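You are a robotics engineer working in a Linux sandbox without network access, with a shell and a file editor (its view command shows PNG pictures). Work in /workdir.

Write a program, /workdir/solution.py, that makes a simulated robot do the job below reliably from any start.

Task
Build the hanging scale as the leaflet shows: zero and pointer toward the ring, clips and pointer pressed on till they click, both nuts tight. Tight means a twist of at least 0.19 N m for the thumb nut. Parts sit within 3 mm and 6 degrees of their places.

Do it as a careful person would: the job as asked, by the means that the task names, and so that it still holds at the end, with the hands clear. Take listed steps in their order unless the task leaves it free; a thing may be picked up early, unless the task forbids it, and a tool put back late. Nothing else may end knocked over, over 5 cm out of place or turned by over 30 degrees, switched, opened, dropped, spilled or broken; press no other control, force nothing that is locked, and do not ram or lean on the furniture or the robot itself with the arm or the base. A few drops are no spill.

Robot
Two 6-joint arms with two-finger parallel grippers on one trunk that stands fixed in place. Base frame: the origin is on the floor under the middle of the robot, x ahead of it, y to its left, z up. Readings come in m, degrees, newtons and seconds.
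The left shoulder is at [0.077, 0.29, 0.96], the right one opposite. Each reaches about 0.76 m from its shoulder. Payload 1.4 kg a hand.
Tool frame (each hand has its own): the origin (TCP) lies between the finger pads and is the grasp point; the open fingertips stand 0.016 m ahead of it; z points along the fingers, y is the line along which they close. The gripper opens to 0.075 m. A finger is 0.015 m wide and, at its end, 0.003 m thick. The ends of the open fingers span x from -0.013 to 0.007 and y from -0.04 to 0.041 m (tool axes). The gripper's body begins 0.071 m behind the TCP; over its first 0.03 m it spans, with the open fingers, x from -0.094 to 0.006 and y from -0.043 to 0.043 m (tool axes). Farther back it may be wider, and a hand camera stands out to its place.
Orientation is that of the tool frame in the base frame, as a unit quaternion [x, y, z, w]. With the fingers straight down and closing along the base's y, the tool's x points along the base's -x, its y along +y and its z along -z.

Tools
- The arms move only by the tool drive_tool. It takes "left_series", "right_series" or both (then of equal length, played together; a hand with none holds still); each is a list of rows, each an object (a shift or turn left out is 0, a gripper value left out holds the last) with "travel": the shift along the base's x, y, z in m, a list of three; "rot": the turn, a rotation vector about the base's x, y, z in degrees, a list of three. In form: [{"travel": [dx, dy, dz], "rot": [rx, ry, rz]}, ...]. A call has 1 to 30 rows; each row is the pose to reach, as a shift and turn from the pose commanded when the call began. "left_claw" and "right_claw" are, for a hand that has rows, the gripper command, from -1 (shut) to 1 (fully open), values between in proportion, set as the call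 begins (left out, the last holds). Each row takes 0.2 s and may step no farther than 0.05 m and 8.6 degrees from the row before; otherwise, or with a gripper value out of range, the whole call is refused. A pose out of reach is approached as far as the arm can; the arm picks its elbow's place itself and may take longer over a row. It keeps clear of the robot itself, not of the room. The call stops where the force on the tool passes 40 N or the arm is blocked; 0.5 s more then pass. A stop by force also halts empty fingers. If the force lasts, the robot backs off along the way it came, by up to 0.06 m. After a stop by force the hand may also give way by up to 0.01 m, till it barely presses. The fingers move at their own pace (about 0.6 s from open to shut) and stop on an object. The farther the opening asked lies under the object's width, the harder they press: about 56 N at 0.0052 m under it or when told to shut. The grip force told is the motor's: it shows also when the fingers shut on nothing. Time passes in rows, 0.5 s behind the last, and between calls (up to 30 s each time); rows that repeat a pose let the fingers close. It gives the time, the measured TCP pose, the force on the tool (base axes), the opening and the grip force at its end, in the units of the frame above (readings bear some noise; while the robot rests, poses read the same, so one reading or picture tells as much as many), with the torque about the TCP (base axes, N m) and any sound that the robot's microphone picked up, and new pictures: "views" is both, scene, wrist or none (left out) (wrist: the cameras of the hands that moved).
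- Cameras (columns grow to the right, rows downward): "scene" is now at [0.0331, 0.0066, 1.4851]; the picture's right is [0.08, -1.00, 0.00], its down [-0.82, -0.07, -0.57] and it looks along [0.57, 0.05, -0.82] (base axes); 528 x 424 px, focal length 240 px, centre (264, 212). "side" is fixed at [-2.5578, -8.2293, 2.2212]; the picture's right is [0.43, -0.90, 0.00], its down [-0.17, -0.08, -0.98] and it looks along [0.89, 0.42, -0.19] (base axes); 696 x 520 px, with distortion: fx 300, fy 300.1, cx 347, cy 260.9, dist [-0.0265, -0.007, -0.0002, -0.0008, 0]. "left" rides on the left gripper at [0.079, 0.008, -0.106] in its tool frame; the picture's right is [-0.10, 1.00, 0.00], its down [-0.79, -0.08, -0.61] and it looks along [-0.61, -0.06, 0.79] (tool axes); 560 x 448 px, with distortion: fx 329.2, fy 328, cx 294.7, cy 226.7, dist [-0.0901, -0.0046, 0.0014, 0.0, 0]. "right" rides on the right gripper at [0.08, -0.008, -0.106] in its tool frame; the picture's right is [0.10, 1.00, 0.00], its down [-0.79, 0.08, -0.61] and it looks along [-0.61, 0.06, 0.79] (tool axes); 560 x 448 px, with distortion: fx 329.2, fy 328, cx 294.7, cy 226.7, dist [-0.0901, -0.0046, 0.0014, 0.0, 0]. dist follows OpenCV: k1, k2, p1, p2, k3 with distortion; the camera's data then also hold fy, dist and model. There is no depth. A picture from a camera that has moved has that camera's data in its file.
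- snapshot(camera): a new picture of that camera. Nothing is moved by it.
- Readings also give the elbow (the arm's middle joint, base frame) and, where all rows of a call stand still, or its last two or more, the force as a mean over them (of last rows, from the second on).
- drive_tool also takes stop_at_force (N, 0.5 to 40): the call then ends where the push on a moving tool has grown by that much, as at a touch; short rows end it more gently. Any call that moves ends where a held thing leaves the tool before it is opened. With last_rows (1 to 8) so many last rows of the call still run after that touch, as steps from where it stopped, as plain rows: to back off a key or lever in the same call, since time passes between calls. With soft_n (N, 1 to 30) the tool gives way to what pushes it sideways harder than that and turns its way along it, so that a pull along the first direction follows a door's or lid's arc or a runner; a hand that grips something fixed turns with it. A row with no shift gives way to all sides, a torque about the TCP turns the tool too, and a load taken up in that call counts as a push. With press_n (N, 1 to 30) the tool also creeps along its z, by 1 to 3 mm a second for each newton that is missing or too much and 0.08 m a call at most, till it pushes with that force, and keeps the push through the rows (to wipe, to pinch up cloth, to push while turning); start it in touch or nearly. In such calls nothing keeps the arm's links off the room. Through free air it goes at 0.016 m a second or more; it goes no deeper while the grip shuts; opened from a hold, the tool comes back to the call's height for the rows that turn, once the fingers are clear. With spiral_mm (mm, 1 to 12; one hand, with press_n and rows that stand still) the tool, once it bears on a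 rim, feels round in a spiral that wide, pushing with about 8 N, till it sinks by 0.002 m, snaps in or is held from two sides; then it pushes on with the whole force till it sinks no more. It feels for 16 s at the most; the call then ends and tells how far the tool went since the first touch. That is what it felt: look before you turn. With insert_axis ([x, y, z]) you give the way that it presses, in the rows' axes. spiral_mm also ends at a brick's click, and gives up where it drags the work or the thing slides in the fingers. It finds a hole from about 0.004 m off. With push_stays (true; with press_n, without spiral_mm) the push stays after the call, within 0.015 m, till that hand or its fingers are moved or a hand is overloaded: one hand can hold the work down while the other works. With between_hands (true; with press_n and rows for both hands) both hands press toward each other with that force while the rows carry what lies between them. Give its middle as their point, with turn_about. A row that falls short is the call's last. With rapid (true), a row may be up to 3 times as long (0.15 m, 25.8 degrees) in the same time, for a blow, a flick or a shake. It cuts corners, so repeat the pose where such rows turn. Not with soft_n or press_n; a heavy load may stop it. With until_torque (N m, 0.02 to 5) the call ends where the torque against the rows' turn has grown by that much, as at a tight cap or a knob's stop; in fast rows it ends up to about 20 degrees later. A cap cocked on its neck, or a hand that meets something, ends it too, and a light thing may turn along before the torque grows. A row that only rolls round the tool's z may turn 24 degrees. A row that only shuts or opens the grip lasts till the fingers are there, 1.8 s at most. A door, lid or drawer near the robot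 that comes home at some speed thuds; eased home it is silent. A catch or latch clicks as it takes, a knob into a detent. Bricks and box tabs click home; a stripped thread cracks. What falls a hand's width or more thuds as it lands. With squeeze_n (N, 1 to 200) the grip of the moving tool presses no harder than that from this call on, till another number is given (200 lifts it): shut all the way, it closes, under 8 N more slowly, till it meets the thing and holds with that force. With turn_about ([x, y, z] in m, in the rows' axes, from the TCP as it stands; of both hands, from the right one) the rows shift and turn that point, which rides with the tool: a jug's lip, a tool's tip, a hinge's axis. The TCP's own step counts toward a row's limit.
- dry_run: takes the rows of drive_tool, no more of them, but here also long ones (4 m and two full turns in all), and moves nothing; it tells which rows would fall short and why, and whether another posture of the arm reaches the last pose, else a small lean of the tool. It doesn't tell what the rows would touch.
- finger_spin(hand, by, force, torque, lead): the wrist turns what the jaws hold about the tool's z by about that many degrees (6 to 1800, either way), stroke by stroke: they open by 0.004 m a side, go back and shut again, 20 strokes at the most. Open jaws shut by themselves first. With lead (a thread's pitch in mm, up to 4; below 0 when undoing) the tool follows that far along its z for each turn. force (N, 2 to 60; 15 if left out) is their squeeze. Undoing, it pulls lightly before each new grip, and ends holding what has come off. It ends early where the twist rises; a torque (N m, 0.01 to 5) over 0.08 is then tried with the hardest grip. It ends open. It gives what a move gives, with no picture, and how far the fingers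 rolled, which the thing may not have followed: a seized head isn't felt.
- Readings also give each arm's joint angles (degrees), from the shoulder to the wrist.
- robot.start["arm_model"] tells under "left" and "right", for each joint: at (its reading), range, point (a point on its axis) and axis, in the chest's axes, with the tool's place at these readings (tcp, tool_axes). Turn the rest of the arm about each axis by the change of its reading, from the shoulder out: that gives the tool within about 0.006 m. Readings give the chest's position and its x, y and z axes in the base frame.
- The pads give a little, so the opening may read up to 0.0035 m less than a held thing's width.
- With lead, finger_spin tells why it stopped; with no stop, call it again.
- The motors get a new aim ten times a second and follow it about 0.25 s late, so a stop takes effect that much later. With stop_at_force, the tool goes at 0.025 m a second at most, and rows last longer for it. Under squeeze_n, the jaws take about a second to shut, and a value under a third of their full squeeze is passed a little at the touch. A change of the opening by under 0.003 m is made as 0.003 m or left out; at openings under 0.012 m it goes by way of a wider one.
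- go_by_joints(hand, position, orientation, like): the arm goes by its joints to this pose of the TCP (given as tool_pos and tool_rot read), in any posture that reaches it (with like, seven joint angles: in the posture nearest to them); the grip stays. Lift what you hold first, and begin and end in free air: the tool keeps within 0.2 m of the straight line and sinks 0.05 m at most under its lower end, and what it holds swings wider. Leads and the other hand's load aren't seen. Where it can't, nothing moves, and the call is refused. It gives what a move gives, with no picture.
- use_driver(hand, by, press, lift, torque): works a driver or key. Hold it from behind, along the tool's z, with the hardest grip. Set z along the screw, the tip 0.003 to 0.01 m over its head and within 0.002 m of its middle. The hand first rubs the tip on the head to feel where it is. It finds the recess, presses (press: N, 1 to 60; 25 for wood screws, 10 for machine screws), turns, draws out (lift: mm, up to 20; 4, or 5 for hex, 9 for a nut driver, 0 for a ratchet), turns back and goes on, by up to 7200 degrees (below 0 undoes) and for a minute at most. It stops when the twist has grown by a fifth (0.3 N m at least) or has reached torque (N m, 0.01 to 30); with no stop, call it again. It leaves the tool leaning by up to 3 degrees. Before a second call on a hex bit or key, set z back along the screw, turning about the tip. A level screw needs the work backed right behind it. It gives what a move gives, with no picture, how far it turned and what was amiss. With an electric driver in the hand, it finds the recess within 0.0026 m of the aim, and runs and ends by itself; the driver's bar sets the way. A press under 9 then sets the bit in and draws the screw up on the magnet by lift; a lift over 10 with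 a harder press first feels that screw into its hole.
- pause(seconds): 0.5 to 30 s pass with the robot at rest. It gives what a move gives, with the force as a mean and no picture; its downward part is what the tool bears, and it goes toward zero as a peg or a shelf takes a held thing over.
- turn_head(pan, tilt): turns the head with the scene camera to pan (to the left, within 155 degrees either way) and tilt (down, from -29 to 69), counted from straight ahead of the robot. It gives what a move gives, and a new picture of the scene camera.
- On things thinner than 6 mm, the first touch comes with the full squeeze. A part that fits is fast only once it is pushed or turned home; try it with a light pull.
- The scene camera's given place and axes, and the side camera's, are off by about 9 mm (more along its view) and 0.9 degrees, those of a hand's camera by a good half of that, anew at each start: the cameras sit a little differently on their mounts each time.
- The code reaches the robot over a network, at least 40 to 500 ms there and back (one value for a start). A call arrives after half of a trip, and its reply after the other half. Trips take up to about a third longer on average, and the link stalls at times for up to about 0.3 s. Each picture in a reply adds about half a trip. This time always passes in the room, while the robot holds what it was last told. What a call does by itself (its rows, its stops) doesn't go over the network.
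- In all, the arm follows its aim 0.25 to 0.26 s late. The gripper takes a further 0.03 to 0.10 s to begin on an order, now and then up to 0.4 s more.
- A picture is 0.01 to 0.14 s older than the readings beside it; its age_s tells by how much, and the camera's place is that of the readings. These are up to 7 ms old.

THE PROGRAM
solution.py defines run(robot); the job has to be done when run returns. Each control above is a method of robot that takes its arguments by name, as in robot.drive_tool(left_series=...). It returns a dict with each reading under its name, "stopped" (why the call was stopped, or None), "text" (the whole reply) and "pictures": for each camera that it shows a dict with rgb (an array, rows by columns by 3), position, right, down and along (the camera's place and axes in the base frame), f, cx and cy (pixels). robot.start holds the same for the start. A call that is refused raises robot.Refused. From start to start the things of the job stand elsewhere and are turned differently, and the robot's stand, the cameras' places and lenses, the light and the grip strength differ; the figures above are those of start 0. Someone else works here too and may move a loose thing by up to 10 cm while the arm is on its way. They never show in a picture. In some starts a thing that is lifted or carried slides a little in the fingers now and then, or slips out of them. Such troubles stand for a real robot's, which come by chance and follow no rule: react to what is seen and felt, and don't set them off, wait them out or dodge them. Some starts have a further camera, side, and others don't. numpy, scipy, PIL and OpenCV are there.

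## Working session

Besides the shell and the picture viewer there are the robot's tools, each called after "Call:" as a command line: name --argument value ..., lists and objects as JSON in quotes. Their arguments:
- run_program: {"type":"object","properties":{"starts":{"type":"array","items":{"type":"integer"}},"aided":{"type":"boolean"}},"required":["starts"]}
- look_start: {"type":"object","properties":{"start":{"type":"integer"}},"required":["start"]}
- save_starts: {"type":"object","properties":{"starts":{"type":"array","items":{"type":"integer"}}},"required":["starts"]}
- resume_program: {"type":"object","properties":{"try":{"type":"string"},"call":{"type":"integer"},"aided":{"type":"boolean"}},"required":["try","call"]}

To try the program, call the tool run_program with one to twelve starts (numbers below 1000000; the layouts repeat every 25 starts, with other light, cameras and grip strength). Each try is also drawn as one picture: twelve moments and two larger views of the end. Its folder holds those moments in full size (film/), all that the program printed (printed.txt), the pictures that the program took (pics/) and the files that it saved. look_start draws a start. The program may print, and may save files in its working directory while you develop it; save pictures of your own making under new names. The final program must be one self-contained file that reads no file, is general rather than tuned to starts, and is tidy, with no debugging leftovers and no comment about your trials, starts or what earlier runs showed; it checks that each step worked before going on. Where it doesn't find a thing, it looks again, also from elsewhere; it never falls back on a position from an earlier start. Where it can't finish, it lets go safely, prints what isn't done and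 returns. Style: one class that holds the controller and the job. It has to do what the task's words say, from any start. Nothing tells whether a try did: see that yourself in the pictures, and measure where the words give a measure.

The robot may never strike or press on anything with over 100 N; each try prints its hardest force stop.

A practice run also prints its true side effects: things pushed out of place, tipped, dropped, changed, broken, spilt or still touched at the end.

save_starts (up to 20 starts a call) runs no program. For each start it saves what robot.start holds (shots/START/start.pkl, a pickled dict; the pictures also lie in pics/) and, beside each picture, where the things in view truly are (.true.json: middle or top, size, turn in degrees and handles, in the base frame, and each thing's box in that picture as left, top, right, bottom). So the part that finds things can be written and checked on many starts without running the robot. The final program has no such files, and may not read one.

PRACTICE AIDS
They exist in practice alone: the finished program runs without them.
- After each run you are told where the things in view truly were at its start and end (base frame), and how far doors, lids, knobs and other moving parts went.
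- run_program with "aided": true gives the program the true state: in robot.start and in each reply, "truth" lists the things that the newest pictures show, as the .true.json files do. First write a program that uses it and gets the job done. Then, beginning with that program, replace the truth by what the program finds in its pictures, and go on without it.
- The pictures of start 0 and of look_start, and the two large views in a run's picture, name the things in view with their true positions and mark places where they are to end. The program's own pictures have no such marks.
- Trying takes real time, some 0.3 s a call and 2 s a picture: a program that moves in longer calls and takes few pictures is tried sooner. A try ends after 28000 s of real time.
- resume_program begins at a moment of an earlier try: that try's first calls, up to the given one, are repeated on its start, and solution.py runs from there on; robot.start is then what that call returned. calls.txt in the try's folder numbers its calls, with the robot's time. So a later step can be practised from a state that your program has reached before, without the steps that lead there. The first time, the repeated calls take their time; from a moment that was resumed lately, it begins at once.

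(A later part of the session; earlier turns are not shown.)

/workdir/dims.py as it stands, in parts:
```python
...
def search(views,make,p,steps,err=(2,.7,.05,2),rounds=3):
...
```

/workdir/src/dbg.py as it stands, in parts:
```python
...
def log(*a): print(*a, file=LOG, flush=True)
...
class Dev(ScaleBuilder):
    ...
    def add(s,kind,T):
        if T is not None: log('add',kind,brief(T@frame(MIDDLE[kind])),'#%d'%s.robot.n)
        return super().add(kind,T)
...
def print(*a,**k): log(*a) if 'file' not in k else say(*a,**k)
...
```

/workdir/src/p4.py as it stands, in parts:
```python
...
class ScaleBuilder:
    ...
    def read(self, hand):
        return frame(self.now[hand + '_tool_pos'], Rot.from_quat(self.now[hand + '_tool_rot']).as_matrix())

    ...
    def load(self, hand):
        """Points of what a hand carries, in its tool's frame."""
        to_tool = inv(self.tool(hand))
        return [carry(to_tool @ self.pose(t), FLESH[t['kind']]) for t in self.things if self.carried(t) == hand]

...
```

```bash
cd /workdir && python lg.py 037_start101 'CHECKPOINT survey' | cut -c1-700 | head -70
```

```text
== 037_start101

CHECKPOINT survey 128 t=345
> move_case [call 128]
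> work_spot [call 128]
<spot [402.3 -131.7 739.2] h150.0 t0.0
<route 0.0 right 181 tilt 23 from [578.7 -49.4 757.2] h-89.9 t0.0 to None cpu 0.0
> take case [call 128]; lower left -1.5 Fz 1.5; grip w 4.1;< take True
> put case [call 139]; lower left 5.4 Fz 7.9; grip w 21.8
> seek case [call 150]
> seek_case [call 150]; STOP 151 stopped in row 9 (right hand): the held thing left the tool; the commanded pose is now the measured one; note 151 stopped in row 9 (right hand): the held thing left the tool; the commanded pose is now the measured one
Trying again: the arm met something on its way, or lost its load.
> empty_hands [call 152]
> seek_case [call 152]
> move_case [call 154]
> work_spot [call 154]
<spot [402.3 -131.7 739.2] h150.0 t0.0
<route 0.0 right 41 tilt 4 from [382.6 -157.6 754.3] h-174.7 t10.3 to None cpu 0.0
> take case [call 154]
> seek case [call 156]
> seek_case [call 156];< take False
<route 0.0 right 41 tilt 4 from [382.2 -158.5 754 ] h-174.8 t10.1 to None cpu 0.0
> take case [call 158]
> seek case [call 160]
> seek_case [call 160];< take False
<route 0.0 right 41 tilt 4 from [382.1 -158.3 754 ] h-174.8 t10.1 to None cpu 0.0
> take case [call 162]
> seek case [call 164]
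> seek_case [call 164];< take False
<route 0.0 right 41 tilt 4 from [382.4 -158.7 754 ] h-174.9 t10.1 to None cpu 0.0
> take case [call 166]; lower left 0.8 Fz 2.3; grip w 4.8;< take True
> put case [call 176]; lower left 2.6 Fz 10.2; grip w 23.0
> seek case [call 187]
> seek_case [call 187]
<route 0.0 left 234 tilt 10 from [400 -133 753.3] h149.8 t9.6 to None cpu 0.0
> take case [call 189]; lower left 0.1 Fz 1.8; grip w 4.6;< take True
> put case [call 202]; lower left 6.3 Fz 9.3; grip w 22.6
> seek case [call 213]
> seek_case [call 213]
<route 0.0 left 234 tilt 10 from [403.3 -141.1 753.4] h144.2 t9.6 to None cpu 0.0
> take case [call 216]; lower left 0.1 Fz 2.2; grip w 4.6;< take True
> put case [call 228]; lower left 4.2 Fz 9.4; grip w 22.8
> seek case [call 239]
> seek_case [call 239]
<route 0.0 left 234 tilt 9 from [404.7 -141.2 752.9] h145.0 t9.2 to None cpu 0.0
> take case [call 242]; lower left -1.7 Fz 2.1; grip w 4.8;< take True
> put case [call 252]; lower left 3.3 Fz 8.7; note 261 left hand out of reach, approached as far as the arm can: row 1 (row 1: the arm can't take that pose from this posture; short by 0.0 m and 3.0 degrees); grip w 22.8
> seek case [call 263]
> seek_case [call 263]
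Traceback (most recent call last):; File "solution.py", line 1931, in _persist; File "solution.py", line 1798, in persist; File "solution.py", line 1593, in move_case
RuntimeError: the case could not be stood in its place

Traceback (most recent call last):; File "solution.py", line 1807, in build; File "solution.py", line 1931, in _persist; File "solution.py", line 1798, in persist; File "solution.py", line 1593, in move_case
RuntimeError: the case could not be stood in its place

During handling of the above exception, another exception occurred:

Traceback (most recent call last):; File "solution.py", line 1895, in run; File "solution.py", line 1937, in experiment; File "solution.py", line 1814, in build
TypeError: catching classes that do not inherit from BaseException is not allowed
```

```bash
cd /workdir && ls runs/037_start101 runs/037_start101/film | head -50; cat ov.py | head -40
```

```text
runs/037_start101:
calls.txt
ck_128.pkl
film
film.png
log.txt
pics
printed.txt
shots.pkl
solution.py

runs/037_start101/film:
00_0s.png
01_14s.png
02_45s.png
03_79s.png
04_114s.png
05_153s.png
06_189s.png
07_247s.png
08_311s.png
09_393s.png
10_497s.png
11_602s.png
# ov.py RUN cols size n[:kind[:half]] ...  -> v/a.png : pictures of a run with the fitted (yellow) and other (magenta..) outlines
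import sys
exec(open('/workdir/off.py').read())
def shot(run,n):
    d=glob.glob(f'/workdir/runs/{run}*')[0]; S=pickle.load(open(d+'/shots.pkl','rb')); m=[x for x in S if x['n']==n][0]
    fs=sorted(glob.glob(d+'/pics/*.png')); fs=[f for f in fs if not os.path.basename(f).startswith('000')]
    fs.sort(key=lambda f:int(os.path.basename(f).split('_')[0])); cand=[f for f in fs if int(os.path.basename(f).split('_')[0])==n]
    fs=[f for f in fs]; f=fs[len(fs)-len(S)+[x['n'] for x in S].index(n)] if len(fs)>=len(S) else fs[[x['n'] for x in S].index(n)]
    j=json.load(open(f[:-4]+'.json')); j['rgb']=cv2.imread(f)[...,::-1]; v=make_view(j); v.update(m); v['fingers']=finger_solids(m['hand'],m['opening']); return v
if __name__=='__main__':
    run,cols,size=sys.argv[1],int(sys.argv[2]),int(sys.argv[3]); ims=[]
    for a in sys.argv[4:]:
        a=a.split(':'); v=shot(run,int(a[0])); s=blank(); s.mount={v['hand']:v['mount']}
        best={}
        for k,T,sh in v['fits']:
            if sh>=best.get(k,(0,0))[1]-1e-9: best[k]=(T,sh)
        items=[(k,T) for k,(T,sh) in best.items()]
        if len(a)>1 and a[1]: items=[i for i in items if i[0]==a[1]]+[i for i in items if i[0]!=a[1]] if a[1]!='-' else []
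        if 'case' in best and items:
            C=[T for k,T,h,se in v['poses'] if k=='case'][0]; items+=[(k,best['case'][0]@inv(C)@T) for k,T,h,se in v['poses'] if se]
        if len(a)>2: im=draw(s,v,items,size=size,centre=(float(a[3]),float(a[4])) if len(a)>3 else project(v,carry(inv(v['mount']),TIP)),half=int(a[2]),gamma=1.6)
        else: im=draw(s,v,items,size=size,centre=(280,224),half=280,gamma=1.6)
        cv2.putText(im,a[0],(4,14),0,.5,(0,255,255)); ims.append(im)
    sheet(ims,cols)
```

```bash
cd /workdir && python ov.py 037_start101 3 520 138 141 150 153 && cp v/a.png v/b.png; python lg.py 037_start101 '> take case' 'Trying' -v | cut -c1-200 | head -30
```

```text
== 037_start101

> take case [call 128]
 see #131 r case 0.73 692 [-1.1 -0.2 -1.7 0.2 0.2 -0 ]
 see #133 r case 0.73 672 [0.3 -0.8 -0.4 0.1 0 -0.2]
 lower left -1.5 Fz 1.5
 grip w 4.1
 see #139 r case 0.68 527 [-0.5 -0.1 0.4 0 -0 -0.7];< take True
> put case [call 139]
 see #141 r case 0.64 515 [0.8 0.7 1 -0 -0 0.2]*
 lower left 5.4 Fz 7.9
 grip w 21.8
 see #150 r case 0.21 189 [-2.1 -3.3 5.1 -1 -0.7 -0.8]
> seek case [call 150]
> seek_case [call 150]
 STOP 151 stopped in row 9 (right hand): the held thing left the tool; the commanded pose is now the measured one
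 note 151 stopped in row 9 (right hand): the held thing left the tool; the commanded pose is now the measured one
Trying again: the arm met something on its way, or lost its load.Traceback (most recent call last):
  File "/workdir/ov.py", line 13, in <module>
    a=a.split(':'); v=shot(run,int(a[0])); s=blank(); s.mount={v['hand']:v['mount']}
                      ~~~~^^^^^^^^^^^^^^^
  File "/workdir/ov.py", line 5, in shot
    d=glob.glob(f'/workdir/runs/{run}*')[0]; S=pickle.load(open(d+'/shots.pkl','rb')); m=[x for x in S if x['n']==n][0]
                                                                                         ~~~~~~~~~~~~~~~~~~~~~~~~~~~^^^
IndexError: list index out of range
```

View /workdir/runs/037_start101/film.png

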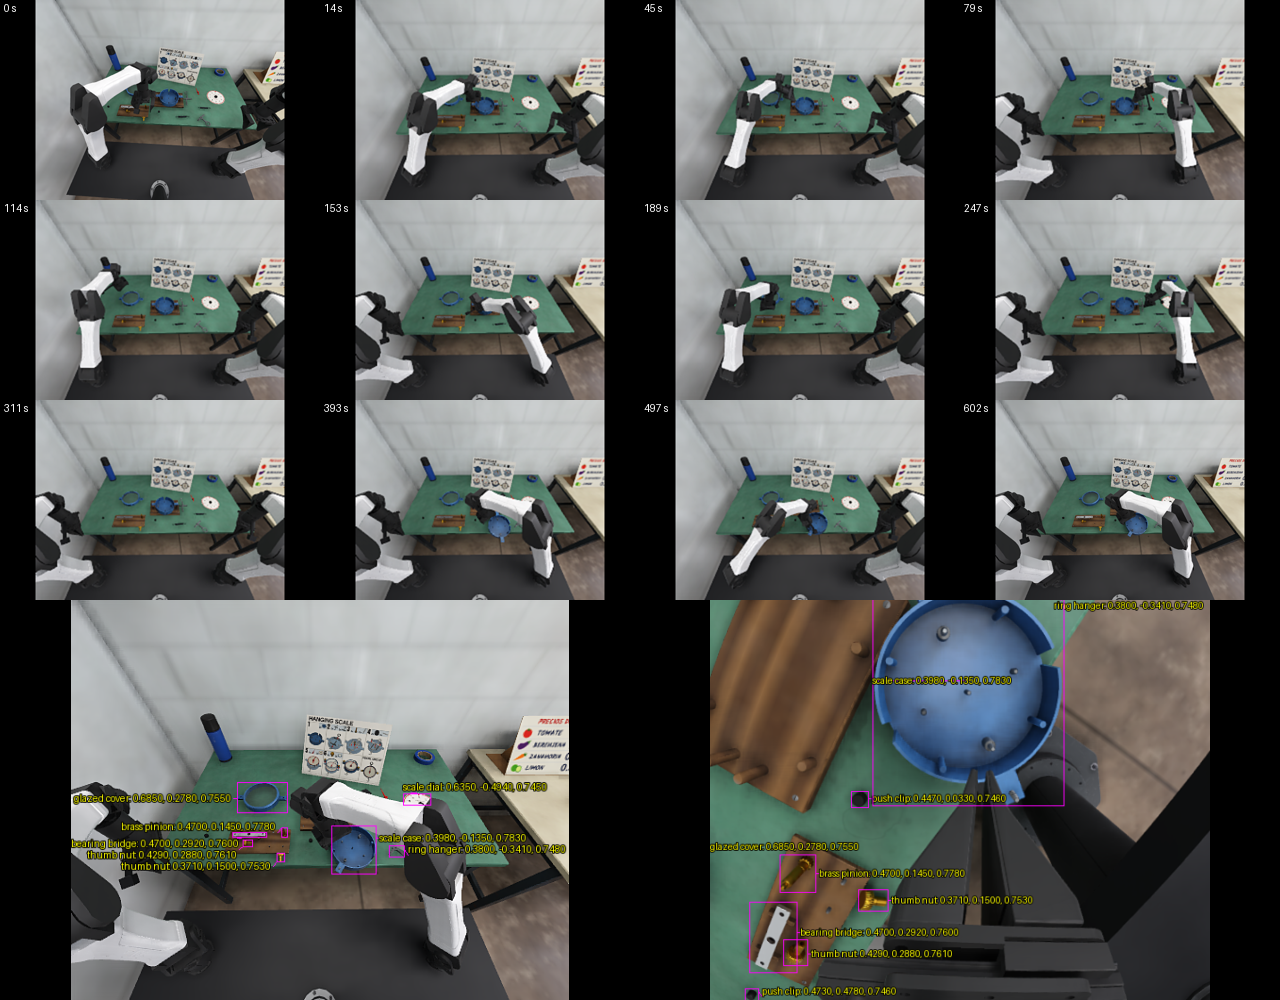

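```bash
cd /workdir && grep -n "^add" runs/037_start101/log.txt; python - <<'E'
import pickle,glob,json
S=pickle.load(open('runs/037_start101/shots.pkl','rb'))
first={}
for s in S:
    for t in s['truth'] or []:
        k=(t['name'],tuple(round(x,2) for x in t['centre']))
        if k not in first: first[k]=s['n']; print(s['n'],t['name'],t['centre'],t.get('yaw'),t.get('tilt'))
print([s['n'] for s in S][25:45])
E
cat src/p5.py
```

```text
2:add case [580.2 -38.6 790.2] h90.0 t0.0 #6
50:add board [442.2 254.2 746.6] h89.8 t0.6 #53
51:add pinion [470.9 147.3 777.1] h-0.1 t1.1 #56
52:add cover [688.1 283.2 750.9] h87.9 t0.4 #56
53:add dial [ 640.  -498.8  746.3] h-102.9 t0.2 #56
54:add hook bar [ 613.1 -223.2  747.1] h90.9 t0.9 #56
55:add hanger [ 384.7 -341.8  746.6] h132.0 t0.5 #120
56:add bridge [476.  323.7 748.7] h90.8 t6.4 #120
57:add spring [ 508.8 -360.7  745.9] h-0.3 t0.8 #120
58:add spring [1121.3 -107.6  743.8] h89.6 t0.8 #120
59:add pointer [ 710.8 -333.2  744.9] h-80.7 t0.6 #120
60:add nut [428.6 290.5 759.4] h173.9 t90.0 #123
61:add nut [368.9 150.  753.6] h89.8 t78.5 #128
62:add clip [447.7  34.5 745.2] h0.0 t0.1 #128
63:add clip [471.9 482.  745.2] h-0.0 t0.2 #128
2 ring hanger [0.38, -0.341, 0.748] 132.0 0
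2 hook bar [0.61, -0.223, 0.748] 91.0 0
2 coil spring [0.504, -0.358, 0.746] 180.0 0
2 coil spring [0.409, -0.163, 0.746] -175.0 0
2 brass pinion [0.47, 0.145, 0.778] -90.0 0
2 bearing bridge [0.47, 0.292, 0.76] -90.0 0
2 scale dial [0.635, -0.494, 0.745] -101.0 0
2 glazed cover [0.685, 0.278, 0.755] 88.0 0
2 scale pointer [0.703, -0.332, 0.746] -81.0 0
2 push clip [0.473, 0.478, 0.746] 177.0 0
2 thumb nut [0.429, 0.288, 0.761] -94.0 90
2 push clip [0.447, 0.033, 0.746] 124.0 0
2 thumb nut [0.371, 0.15, 0.753] 180.0 63
8 scale case [0.575, -0.05, 0.791] -90.0 0
8 leaflet [0.91, -0.136, 0.873] -104.0 0
50 flask cup [1.0, 0.55, 0.972] -90.0 0
90 vacuum flask [1.0, 0.55, 0.866] -90.0 0
139 scale case [0.565, -0.055, 0.815] -91.0 3
141 scale case [0.413, -0.122, 0.818] 148.0 1
150 scale case [0.39, -0.131, 0.784] 147.0 12
154 coil spring [0.422, -0.163, 0.747] -162.0 45
154 scale case [0.377, -0.154, 0.781] -175.0 11
176 scale case [0.379, -0.159, 0.807] -178.0 9
178 scale case [0.404, -0.139, 0.807] 146.0 1
187 coil spring [0.426, -0.162, 0.747] -163.0 35
187 scale case [0.395, -0.129, 0.783] 149.0 10
202 scale case [0.397, -0.125, 0.809] 151.0 10
204 scale case [0.407, -0.128, 0.809] 153.0 1
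213 scale case [0.397, -0.136, 0.783] 144.0 10
228 scale case [0.399, -0.131, 0.808] 146.0 9
[59, 61, 63, 66, 68, 71, 73, 76, 79, 82, 85, 88, 90, 92, 95, 97, 100, 103, 105, 108]

    # ------------------------------------------------------------ searching the bench

    def on_bench(self, point, margin):
        inward = cv2.pointPolygonTest(self.edge, (float(point[0]), float(point[1])), True)
        return inward > margin and not self.tall[cells(point[:2])]

    def chart(self, view):
        """Notes what a view shows of the bench: its top, its edge, the leaflet on it, and what has been in sight."""
        p = carry(inv(self.camera(view)), np.c_[CHART.reshape(-1, 2), np.full(CHART[..., 0].size, self.bench)])
        shown = inside(view, p) & (length(p) < (0.65 if view['hand'] else 2))
        if self.scenery(view):
            shown[shown] = ~np.isin(cast(self.scenery(view), unit(p[shown]))[2], [MATERIALS.index('hand'), MATERIALS.index('blue')])
        shown, uv = cv2.erode(shown.reshape(CHART.shape[:2]).astype(np.uint8), disc(1)), project(view, p).reshape(CHART.shape)
        for material, count in self.counts.items():
            count += shown * sample(coloured(view, material).astype(np.float32), uv)
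        self.unseen &= ~((shown > 0) & (length(p) < 0.5).reshape(shown.shape))
        green, brown, pale = self.counts.values()
        top = cv2.morphologyEx(np.uint8(green > 0.5 + 2 * (brown + pale)), cv2.MORPH_OPEN, disc(2))
        if top.any():
            self.edge = cv2.convexHull(np.float32(CHART[top > 0]))
            self.top = cv2.fillConvexPoly(0 * top, cv2.convexHull(cv2.findNonZero(top)), 1) > 0
        tall, white = 0 * top, cv2.morphologyEx(np.uint8(self.top & (pale > 0.5 + green)), cv2.MORPH_CLOSE, disc(2))
        for patch in cv2.findContours(cv2.morphologyEx(white, cv2.MORPH_OPEN, disc(4)), cv2.RETR_EXTERNAL, cv2.CHAIN_APPROX_SIMPLE)[0]:
            if cv2.contourArea(cv2.convexHull(patch)) * (4 * CELL) ** 2 > 0.03:
                cv2.fillConvexPoly(tall, cv2.convexHull(patch), 1)
        self.tall = cv2.resize(tall, MAP_SIZE[::-1], interpolation=cv2.INTER_NEAREST) > 0

    def signs(self, view, material, without):
        """+1 where a view shows a material, -1 where it doesn't, 0 where the fingers or known things of that colour are."""
        mask = coloured(view, material)
        signs, scene = np.where(mask, 1, -1).astype(np.float32), self.scenery(view, without)
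        if scene:
            pixels = np.stack(np.meshgrid(np.arange(1.5, mask.shape[1], 4), np.arange(1.5, mask.shape[0], 4)), -1)
            _, _, met, body = cast(scene, rays_at(view, pixels))
            like = [MATERIALS.index(m) for m in ([*GREYS, 'glass'] if material in GREYS else [material]) + ['hand']]
            known = (np.isin(met, like) & (body >= 0)).reshape(pixels.shape[:2]).astype(np.uint8)
            signs[cv2.resize(cv2.dilate(known, disc(1)), mask.shape[::-1], interpolation=cv2.INTER_NEAREST) > 0] = 0
        return signs

    def spot(self, view, kind, ground, without=()):
        """Likely parts of a kind in a view, best first: a score and possible poses. ground: the heights they may lie on."""
        signs = self.signs(view, MATERIALS[SHAPES[kind][0]['material']], without)
        blobs = cv2.morphologyEx((signs > 0).astype(np.uint8), cv2.MORPH_OPEN, disc(1))
        _, _, boxes, centres = cv2.connectedComponentsWithStats(blobs)
        C, poses, found = self.camera(view), rests(kind, 15 if kind in ROUND else 90 if kind == 'dial' else 7.5), []
        to_camera = inv(C)

        def laid(i, pixel, floor):
            ray = C[:3, :3] @ rays_at(view, pixel)[0]
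            point = C[:3, 3] + ray * (floor + middle(kind, poses[i])[2] - C[2, 3]) / min(ray[2], -0.05)
            return frame((*point[:2], floor)) @ poses[i]

        def support(i, pixel, floor):
            for _ in range(2):
                floor = np.percentile(ground[cells(carry(laid(i, pixel, floor), (POINTS[kind] + MIDDLE[kind]) / 2)[:, :2])], 70)
            return floor

        for (x, y, w, h, area), centre in zip(boxes[1:], centres[1:]):
            if area < 30:
                continue
            hollow = kind == 'cover'  # a ring's match overshoots while its distance is wrong, so it gets shorter steps
            centre = np.array([x + w / 2, y + h / 2]) if hollow else centre
            floor = support(0, centre, self.bench)
            place = middle(kind, laid(0, centre, floor))
            if view['hand'] and length(place - C[:3, 3]) > 0.6 or not self.on_bench(place, -0.012):
                continue
            if not 0.4 < area / max((stencil(view, kind, to_camera @ laid(0, centre, floor))[0] > 0).sum(), 1) < 4:
                continue
            tried, size = [(0, centre, i) for i in range(len(poses))], max(w, h)
            for part, keep in [(5, 24), (8, 12), (8, 12), (12, 8), (20, 4)] if hollow else [(3, 12 if size > 100 else 6), (8, 4), (20, 4)]:
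                matches = [match(view, signs, kind, to_camera @ laid(i, pixel, floor), size // part + 4) for _, pixel, i in tried]
                tried = [(score, at + 0.45 * hollow * (pixel - at), i) for (score, at), (_, pixel, i) in zip(matches, tried)]
                tried.sort(key=lambda t: -t[0])
                tried = [t for n, t in enumerate(tried) if n < keep or kind in ROUND and t[2] < 2]
            if tried[0][0] > 0.4:
                near = [t for t in tried if t[0] > tried[0][0] - 0.2] if kind in ROUND else tried[:1]
                found.append((tried[0][0], [laid(i, pixel, support(i, pixel, floor)) for _, pixel, i in near]))
        return sorted(found, key=lambda f: -f[0])

    def ground(self, without=()):
        """The heights of what loose parts may lie on."""
        return self.terrain(self.loose() + [self.case] * (self.site is None) + list(without), 0)

    def confirm(self, view, thing, poses, ground):
        """The best fit of a part that lies about in one of these poses, flat on the bench or on something else."""
        kind, fits = thing['kind'], []
        for T in poses:
            heights = ground[cells(carry(T, MIDDLE[kind] + 1.3 * (POINTS[kind] - MIDDLE[kind]))[:, :2])]
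            fits.append(self.see(view, thing, (4, 2, 1.5, 5) if np.ptp(heights) < MM else (5, 5, 12, 8), 6, T))
        found = max(fits, key=lambda found: found['count'] * (2 - 1 / max(found['share'], 0.1)) + 5 * (found['T'][2, 2] > 0.9))
        return found if found['headed'] or kind not in HEADINGS else dict(found, share=0)

    def detect(self, kind, view):
        """Adds the missing parts of a kind that a view shows clearly. Gives the places that are worth a closer look."""
        ground, hints = self.ground(), []
        for score, poses in self.spot(view, kind, ground):
            place = middle(kind, poses[0])
            near = kind not in ROUND or length(place - self.camera(view)[:3, 3]) < 0.27
            if score > 0.62 and near and len(self.all(kind)) < KIT[kind] and not self.known(kind, place, 0.014):
                found = self.confirm(view, dict(kind=kind), poses, ground)
                if found['share'] > 0.5 and score + found['share'] > 1.4:
                    self.add(kind, found['T'])
            hints.append((score, place))
        return hints

    def known(self, kind, point, radius):
        return any(length(point - middle(kind, self.pose(t))) < radius for t in self.all(kind))

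    def glance(self, point, distance):
        """A view of a point on the bench by the nearer hand, from a new side; None if it is out of sight."""
        hand = min(HANDS, key=lambda hand: length(point - self.root[hand]))
        before = [view for view in self.views if length(view.get('target', 9) - point) < 0.05]
        view = self.look_at(hand, point, distance, before, 5)
        self.unseen &= length(CHART - point[:2]) > 0.04
        if view:
            self.views.append(dict(view, target=point))
            self.chart(self.views[-1])
            return self.views[-1]

    def blind_spot(self):
        """The middle of the largest patch of the bench in reach that hasn't been in sight, and how large it is (0 to 1)."""
        reach = np.min([length(CHART - self.root[hand][:2]) for hand in HANDS], 0) < 0.77
        blind = self.unseen & self.top & reach & ~self.tall[cells(CHART)]
        amount = cv2.GaussianBlur(np.float32(blind), (0, 0), 11) * cv2.erode(np.uint8(blind), disc(1))
        return np.r_[CHART.reshape(-1, 2)[amount.argmax()], self.bench], amount.max()

    def find(self, kind):
        """Looks about till all parts of a kind are known: first where something like them showed, then where nothing has."""
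        views, hints, tried, rounds = list(self.views), [], [], 0
        while len(self.all(kind)) < KIT[kind]:
            hints = [(score, p) for score, p in hints if not self.known(kind, p, 0.03)
                     and sum(length(p - q) < 0.03 for q in tried) < 1 + (score > 0.7) + rounds]
            (score, hint), (point, amount) = max(hints, key=lambda h: h[0], default=(0, None)), self.blind_spot()
            if score > 0.8 or not views and hints and (score > 0.55 or amount < 0.1):
                views.append(self.glance(hint, 0.2 + 0.5 * np.ptp(POINTS[kind], axis=0).max()))
                tried.append(hint)
            elif not views and amount > 0.01:
                views.append(self.glance(point, 0.27))
            elif not views and rounds < 2:
                rounds, self.unseen[:] = rounds + 1, True
            elif not views:
                raise RuntimeError(f'no {kind} found')
            view = views.pop() if views else None
            hints += self.detect(kind, view) if view else []

    def find_case(self):
        """Finds the case in its cradle roughly, with the head's camera or else with a hand's."""
        ground = np.full(MAP_SIZE, self.bench + CRADLE)
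        for pan, tilt, y in ((0, 50, None), (0, 42, None), (0, 0, 0.1), (0, 0, -0.1), (25, 48, None), (-25, 48, None), (0, 0, 0.3)):
            if y is None:
                self.call('turn_head', pan=pan, tilt=tilt)
                view = self.look(None)
                self.chart(view)
            else:
                view = self.glance(np.array([0.58, y, self.bench]), 0.38)
            found = self.spot(view, 'case', ground) if view else []
            if found and found[0][0] > 0.6:
                self.add('case', found[0][1][0])
                self.add('cradle', None)['seat'] = frame(-CRADLE * UP)
                return
        raise RuntimeError('no case found')

    def measure_arm(self, hand, count):
        """Looks at the case from several postures of an arm and calibrates by them."""
        views = []
        for distance in (0.3, 0.22, 0.34, 0.25) * 3:
            view = self.look_at(hand, carry(self.case['T'], (0, 0, 0.03)), distance, views, 4)
            if view is None:
                continue
            views.append(view)
            found = self.see(view, self.case, (8, 8, 2, 2), 25)
            for spin in (0, 7, -7, 0) if sum(s['hand'] == hand for s in self.sightings) < 2 else ():
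                again = self.see(view, self.case, (25, 25, 6, 8), 60, found['T'] @ turn('z', spin))
                found = max(found, again, key=lambda found: found['share'])
            if found['share'] > 0.55 and found['count'] > 200:
                self.note_case(view, found)
                self.calibrate()
                count -= 1
            if count == 0:
                break
        return views

    def face_case(self, views):
        """Tells the ring's side of the case from the hook's by its two pins, which stand at unlike distances."""
        votes = np.zeros(2)
        for view in views:
            seen = self.see(view, self.case, (3, 3, 1, 1), 6)['seen']
            for k, T in enumerate(seen @ turn('z', [0, 180])):
                rest = [(SHAPES['case'][:4] + SHAPES['case'][6:], T)] + self.scenery(view, [self.case])
                votes[k] += fit(view, SHAPES['case'][4:6], T, doubt(T, 0.3, 0.3, 0.1, 0.1), rest, (2,), spacing=1.0)['count']
        if votes[1] > votes[0]:
            self.marks[-1]['place'][2] += np.pi
            for sighting in self.sightings:
                sighting['seen'] = sighting['seen'] @ turn('z', 180)
            self.calibrate()
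        return votes

    def note_bare(self):
        """Notes where nothing but the job's things is on the bench."""
        ours = cv2.dilate(np.uint8(self.terrain()[cells(CHART)] > self.bench + MM), disc(4))
        self.bare = cv2.morphologyEx(ours | (self.counts['bench'] > 0.5) | ~self.top, cv2.MORPH_CLOSE, disc(2)) > 0

    def survey(self):
        """Measures the cameras and the arms, and finds every part."""
        for hand in HANDS:
            for lift in (0, 0.03, -0.03, 0.06):
                self.park(hand, lift)
                if self.find_fingers(self.look(hand)):
                    break
            else:
                raise RuntimeError(f'the {hand} fingers were not made out')
        self.find_case()
        self.mark_case(CRADLE)
        for hand in HANDS:
            self.views += self.measure_arm(hand, 7)
        if min(sum(s['hand'] == hand for s in self.sightings) for hand in HANDS) < 3:
            raise RuntimeError('the case was not made out')
        self.face_case(self.views)
        self.home = self.case['T']
        self.all('cradle')[0].update(T=raised(self.home, -CRADLE), seat=None)
        for view in self.views:
            self.chart(view)
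        while self.blind_spot()[1] > 0.45:
            self.glance(self.blind_spot()[0], 0.36)
        for kind in KIT:
            self.find(kind)
            if kind == 'pinion':
                board = self.all('board')[0]
                board['T'] = board['T'] @ turn('z', 180 * ((inv(board['T']) @ self.all(kind)[0]['T'])[0, 3] < 0))
        self.views = []
        self.note_bare()
```

```bash
cd /workdir && cat > adds.py <<'E'
# adds.py RUN : survey detections vs truth
import pickle,glob,sys,re,numpy as np
N={'scale case':'case','ring hanger':'hanger','hook bar':'hook bar','coil spring':'spring','brass pinion':'pinion','bearing bridge':'bridge','push clip':'clip','thumb nut':'nut','scale pointer':'pointer','scale dial':'dial','glazed cover':'cover'}
for d in sorted(glob.glob(f'/workdir/runs/{sys.argv[1]}*')):
    S=pickle.load(open(d+'/shots.pkl','rb')); L=open(d+'/log.txt').read().split('CHECKPOINT survey')[0]; n=int(open(d+'/log.txt').read().split('CHECKPOINT survey ')[1].split()[0])
    T=[t for s in S if s['n']<=n for t in s['truth'] or [] if t['name'] in N]; out=[]
    for m in re.finditer(r'^add (.*?) \[(.*?)\] h(\S+) t(\S+) #(\d+)',L,re.M):
        if m[1] in('case','board'): continue
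        p=np.array(m[2].split(),float)/1e3; c=[np.linalg.norm(p-t['centre']) for t in T if N[t['name']]==m[1]]
        e=min(c) if c else 9
        if e>.009: out.append('%s %.0f #%s'%(m[1],e*1e3,m[5]))
    print(d.split('/')[-1],n,out)
E
python adds.py 037; python lg.py 037_start102 'fit_part pinion' | cut -c1-500 | head -40
```

```text
037_start101 128 ['bridge 34 #120', 'spring 666 #120']
037_start102 61 ['bridge 12 #55', 'spring 11 #55']
037_start103 60 ['hanger 11 #54']
037_start104 59 ['bridge 12 #55', 'spring 12 #55']
037_start105 59 ['bridge 10 #50']
037_start106 69 ['cover 17 #57', 'bridge 14 #57']
== 037_start102

> fit_part pinion 0 [call 282]
<route 0.2 left 5 tilt 0 from [471.7 199.2 746.3] h0.0 t0.0 to None cpu 0.0
> take pinion [call 282]; lower left 0.1 Fz 2.1; grip w 10.7;< take True
> insert pinion [call 293]; offset #317 [0.2 1.3 24.2 -0.5 -0.2 -0.1] true [2.1 2.1 27 -0 8 ]; call 321 {4} l [388.7 -60.4 812.4] F [0.4 -0.8 6.6] w 10.7 60.7 ; offset #322 [-0 -0.5 18.1 -0.1 0.6 -0.4] true [2.1 -0.7 20 -0 8 ]; offset #336 [-0.4 0.2 23.9 -0.4 0.2 0.3] true [2.1 0.7 24 -0 8 ]; call 337 {4} l [388.8 -60.2 812.6] F [-0.1 -0.5 5.7] w 10.7 59.8 ; offset #338 [-0.7 -0.6 20.1 -0.4 0.9 -0 ] true [2.1 -0.7 20 -0 9 ]; call 339 {7, 'spiral_mm': 3} l [389.6 -60.3 811.7] F [-6.4 6.5 8.2] w 1
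Trying again: the pinion does not go on.
> empty_hands [call 483]
> put pinion [call 484]; lower left 4.7 Fz 7.9; grip w 28.6
> seek_case [call 493]
> fit_part pinion 0 [call 496]
<route 2.1 left 5 tilt 0 from [377.1 111.9 740.1] h0.0 t0.0 to None cpu 0.0
> take pinion [call 496]
> seek pinion [call 499]
add pinion [377.2 88.3 747.3] h-6.1 t90.0 #501;< take False
<route inf left 0 tilt 127 from [380.4 118.1 747.6] h-6.1 t90.0 to None cpu 0.0
> draw_near pinion [call 501]
Traceback (most recent call last):; File "solution.py", line 1931, in _persist; File "solution.py", line 1798, in persist; File "solution.py", line 1756, in fit_part; File "solution.py", line 1571, in fetch; File "solution.py", line 1550, in draw_near
RuntimeError: the pinion is out of reach

Traceback (most recent call last):; File "solution.py", line 1809, in build; File "solution.py", line 1931, in _persist; File "solution.py", line 1798, in persist; File "solution.py", line 1756, in fit_part; File "solution.py", line 1571, in fetch; File "solution.py", line 1550, in draw_near
RuntimeError: the pinion is out of reach

During handling of the above exception, another exception occurred:

Traceback (most recent call last):; File "solution.py", line 1895, in run; File "solution.py", line 1937, in experiment; File "solution.py", line 1814, in build
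TypeError: catching classes that do not inherit from BaseException is not allowed
```

```bash
cd /workdir && python lg.py 037_start104 'CHECKPOINT survey' | cut -c1-500 | head -50; python lg.py 037_start103 'CHECKPOINT survey' | cut -c1-500 | head -30
```

```text
== 037_start104

CHECKPOINT survey 59 t=139
> move_case [call 59]
> work_spot [call 59]
<spot [414.2 -299.7 740.2] h-45.0 t0.0
<route 8.6 right 62 tilt 22 from [413.3 -367.6 741.1] h-1.3 t1.4 to [517.7 -458 740.2] h150.0 t0.0 cpu 0.4
> take hanger [call 59]; lower left -0.7 Fz 8.3; grip w 7.2;< take True
> put hanger [call 71]; lower left -1.9 Fz 2.6; grip w 25.2
<route 0.3 right 245 tilt 23 from [578 2 758.2] h-89.7 t0.0 to None cpu 0.0
> take case [call 80]; lower left -0.9 Fz 2.4; grip w 3.4;< take True
> put case [call 91]; lower left -3.3 Fz 0.1; grip w 21.1
CHECKPOINT put 116 t=254
> fit_part hook bar 0 [call 116]
<route inf left 0 tilt 15 from [714.8 -253.6 739.9] h-8.3 t0.1 to None cpu 0.0
> draw_near hook bar [call 116]; call 121 {5} r [697 -246.5 759.6] F [-2.6 -0.4 6.6] w 0.0 40.0 ; call 122 {5} r [590.3 -198 753.6] F [5.9 -0.9 8.8] w 0.0 40.0 
> seek hook bar [call 124]
add hook bar [590.6 -214.7 746.7] h-5.6 t0.4 #126
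<route 6.0 right 122 tilt 8 from [591.7 -203.6 740.1] h-5.6 t0.4 to None cpu 0.4
> take hook bar [call 126]; lower left 0.4 Fz 0.6; grip w 7.9;< take True
> insert hook bar [call 139]; offset #154 [-0.3 -0.3 16.6 0.5 -0.1 -0.5] true [-0.4 -1.3 15.5 0 2 ]; call 155 {4} r [343.3 -369.6 759.4] F [-1.7 -0.5 2.2] w 7.9 51.8 ; offset #156 [0.8 0.2 1.8 0.8 0.1 -0.5] true [1.1 -1.3 1.5 0 3 ];< insert None; grip w 25.9
RELEASE hook bar #159 est [0.6 0.5 -0.5] true [1 0.1 -0.5 0 0 ]
CHECKPOINT insert ('hook bar', 0) 159 t=316
> fit_part hanger 0 [call 159]
<route 3.6 right 102 tilt 1 from [518.8 -456.5 740.1] h149.9 t0.8 to None cpu 0.0
> take hanger [call 159]; lower left -2.3 Fz 3.9; grip w 37.9;< take True
> insert hanger [call 168]; offset #177 [-0.1 0.4 17.1 -0.6 -0.1 0.1] true [-0.2 1.5 17 1 1 ]; call 178 {4} r [500.3 -213.2 753.6] F [0.3 0.6 4.9] w 37.7 51.8 ; offset #179 [-0.2 0.7 -3.3 -0.7 -0.3 -0.2] true [-0.2 0.1 -1 1 5 ];< insert None; grip w 55.4
RELEASE hanger #182 est [-0.2 -0.5 -0.2] true [-0.2 0.1 0 1 0 ]
CHECKPOINT insert ('hanger', 0) 182 t=345
> fit_part spring 0 [call 182]
<route 1.5 right 28 tilt 0 from [415.4 -96.6 739.9] h130.2 t0.1 to None cpu 0.0
> take spring [call 182]; lower left -1.9 Fz 0.9; grip w 12.0;< take True
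> insert spring [call 192]; offset #198 [-0.6 0 13.4 0.3 0.2 -0 ] true [-0.2 0 13.5 0.6 0 ]; call 199 {4} r [390.6 -271.7 759.9] F [-1.5 0 8 ] w 12.0 52.1 ; offset #200 [-0.6 -0.2 1.1 0.3 0.2 0 ] true [-0.2 0 0.5 0.6 0 ];< insert None; grip w 22.8
RELEASE spring #203 est [-0.7 -0.2 -0 ] true [-0.2 0 0.5 0.6 0 ]
CHECKPOINT insert ('spring', 0) 203 t=367
> fit_part spring 1 [call 203]
<route 1.5 right 28 tilt 0 from [435 -172.5 740.4] h97.8 t0.3 to None cpu 0.0
> take spring [call 203]; lower left -1.7 Fz 2.7; grip w 12.0;< take True
> insert spring [call 213]; offset #226 [0.4 -0.3 13.2 0.3 -0 0.3] true [1.1 0.2 13.5 0.6 0 ]; call 227 {4} r [438.8 -323.8 759.2] F [-2 0.4 7.9] w 12.0 52.7 ; offset #228 [0.8 0 0.5 0.4 -0.1 0 ] true [1.1 0.2 0.5 0.6 0 ];< insert None; grip w 19.9
RELEASE spring #231 est [0.6 -0 0 ] true [1.1 0.2 0.5 0.6 0 ]
CHECKPOINT insert ('spring', 1) 231 t=396
> fit_part pinion 0 [call 231]
<route inf left 0 tilt 143 from [469.1 200.6 809.4] h-32.6 t180.0 to None cpu 0.0
> draw_near pinion [call 231]
> seek pinion [call 234]
add pinion [467.7 197.2 779.2] h-0.0 t0.1 #236
<route 4.0 left 3 tilt 15 from [467.7 197.2 749.4] h-0.0 t0.0 to [378.3 12.3 739.8] h135.0 t0.0 cpu 0.1
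> take pinion [call 236]; lower left -0.6 Fz 2.2; grip w 10.8;< take True
> put pinion [call 247]; lower left 1.1 Fz 5.0; grip w 28.8
> seek pinion [call 255]
== 037_start103

CHECKPOINT survey 60 t=135
> move_case [call 60]
> work_spot [call 60]
<spot [450.2 -83.7 741.1] h-30.0 t0.0
<route 2.2 right 247 tilt 38 from [628 0.2 759.1] h-90.0 t0.0 to None cpu 0.0
> take case [call 60]; lower left 0.5 Fz 0.9; grip w 3.6;< take True
> put case [call 73]; lower left -0.7 Fz 7.4; grip w 21.6
CHECKPOINT put 97 t=216
> fit_part hook bar 0 [call 97]
<route inf left 0 tilt 15 from [762.2 -208.3 741.5] h-82.7 t0.8 to None cpu 0.0
> draw_near hook bar [call 97]; call 101 {5} r [720.6 -209.2 756.3] F [-6.3 -0.1 6 ] w 0.0 42.9 ; call 102 {5} r [596.8 -225.9 744.3] F [5.3 0.2 7.1] w 0.0 42.9 
> seek hook bar [call 104]
add hook bar [648.3 -220.3 746.3] h-82.9 t0.1 #106
<route 10.6 right 133 tilt 23 from [659.3 -218.9 740.7] h-82.9 t0.1 to [522.3 -430.9 740.6] h180.0 t0.0 cpu 0.3
> take hook bar [call 106]; lower left -2.1 Fz 3.9; grip w 7.0;< take True
> put hook bar [call 116]; lower left -3.6 Fz 2.1; grip w 25.0
<route 1.3 right 52 tilt 1 from [523 -431.5 741.2] h179.5 t0.8 to None cpu 0.0
> take hook bar [call 124]; lower left -2.2 Fz 4.4; grip w 6.0;< take True
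> insert hook bar [call 135]
Trying again: the case has moved.
> empty_hands [call 137]; note 139 heard: thud
> put hook bar [call 139]; lower left -1.6 Fz 0.6; grip w 14.0
> seek_case [call 147]
Traceback (most recent call last):; File "solution.py", line 1931, in _persist; File "solution.py", line 1797, in persist; File "solution.py", line 1439, in seek_case
RuntimeError: the case is lost from sight

Traceback (most recent call last):; File "solution.py", line 1809, in build; File "solution.py", line 1931, in _persist; File "solution.py", line 1797, in persist; File "solution.py", line 1439, in seek_case
RuntimeError: the case is lost from sight
```

```bash
cd /workdir && cat > tr.py <<'E'
# tr.py RUN name-regex [from [to]] : truth changes over the shots
import pickle,glob,sys,re
d=glob.glob(f'/workdir/runs/{sys.argv[1]}*')[0]; S=pickle.load(open(d+'/shots.pkl','rb')); seen=set()
a,b=(list(map(int,sys.argv[3:]))+[0,99999][len(sys.argv[3:]):])[:2]
for s in S:
    for t in s['truth'] or []:
        k=(t['name'],tuple(round(x*333) for x in t['centre']),t['tilt']//3,round(t['yaw']/4))
        if re.search(sys.argv[2],t['name']) and k not in seen and a<=s['n']<=b: seen.add(k); print(s['n'],t['name'].split()[-1],[round(x*1e3) for x in t['centre']],t['yaw'],t['tilt'],end=' | ')
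print(); print([s['n'] for s in S if a<=s['n']<=b][:60])
E
python tr.py 037_start103 'case|hook' 60; python tr.py 037_start104 pinion 200;  python tr.py 037_start102 pinion 280 325; python lg.py 037_start104 'seek pinion .call 255' | cut -c1-300 | head -8;  python lg.py 037_start102 'take pinion' 'offset' -v | cut -c1-200
```

```text
60 bar [753, -204, 748] -83.0 0 | 60 case [625, 0, 791] -90.0 0 | 73 case [613, -7, 812] -90.0 3 | 75 case [451, -88, 814] -31.0 1 | 81 case [449, -83, 773] -30.0 0 | 106 bar [646, -220, 748] -83.0 0 | 106 case [406, -65, 773] -55.0 0 | 116 bar [647, -222, 777] -83.0 0 | 118 bar [525, -412, 772] -180.0 2 | 124 bar [525, -415, 748] 179.0 0 | 135 bar [524, -415, 776] 179.0 0 | 137 bar [428, -146, 810] -30.0 3 | 137 case [386, -31, 773] -50.0 0 | 141 bar [525, -418, 769] 180.0 1 | 147 bar [525, -417, 748] 180.0 0 | 
[60, 63, 66, 73, 75, 81, 84, 87, 89, 92, 94, 97, 99, 106, 108, 110, 116, 118, 124, 126, 129, 135, 137, 141, 147, 149, 151, 154, 156]
200 pinion [470, 195, 778] -90.0 0 | 247 pinion [470, 195, 807] -90.0 1 | 249 pinion [382, 14, 787] 45.0 0 | 255 pinion [390, 29, 746] -54.0 91 | 
[200, 203, 205, 208, 213, 215, 217, 219, 223, 226, 228, 231, 234, 236, 238, 240, 247, 249, 255, 257]
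282 pinion [470, 195, 778] -90.0 0 | 293 pinion [470, 195, 807] -90.0 0 | 295 pinion [385, -57, 828] -149.0 1 | 299 pinion [387, -62, 826] -150.0 13 | 301 pinion [386, -60, 800] -150.0 13 | 305 pinion [387, -61, 801] -150.0 8 | 309 pinion [386, -58, 796] -150.0 8 | 313 pinion [388, -60, 799] -150.0 8 | 317 pinion [389, -62, 801] -150.0 8 | 322 pinion [387, -60, 794] -151.0 8 | 325 pinion [388, -61, 797] -150.0 8 | 
[282, 285, 288, 293, 295, 299, 301, 305, 309, 313, 317, 322, 325]
== 037_start104

> seek pinion [call 255]
add pinion [386.6 30.7 745.9] h126.2 t90.6 #257
<route inf left 0 tilt 128 from [362.4 13 747.3] h126.2 t90.0 to None cpu 0.0
> draw_near pinion [call 257]
Traceback (most recent call last):; File "solution.py", line 1931, in _persist; File "solution.py", line 1798, in persist; File "solution.py", line 1756, in fit_part; File "solution.py", line 1571, in fetch; File "solution.py", line 1550, in draw_near
RuntimeError: the pinion is out of reach
== 037_start102

> take pinion [call 282]
 see #285 l pinion 0.78 97 [0.1 0.6 -0 -0.1 0 -0 ]
 see #288 l pinion 0.67 95 [0 -1.7 -0 -0.2 -0 0 ]
 lower left 0.1 Fz 2.1
 grip w 10.7
 see #293 l pinion 0.61 84 [0.4 -0.7 0.6 -1.9 -0.1 5 ]*;< take True
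> insert pinion [call 293]
 see #295 l pinion 0.54 72 [-1.5 -0.5 -1.6 -4.2 5 0.1]*
 see #295 l case 0.59 1085 [3.4 -0.7 1.1 -0.2 -0.3 -0.2]
 offset #295 [4.6 -4.3 52 -1.2 -13.2 0.8] true [1.4 -4.2 54 -0 1 ]
```

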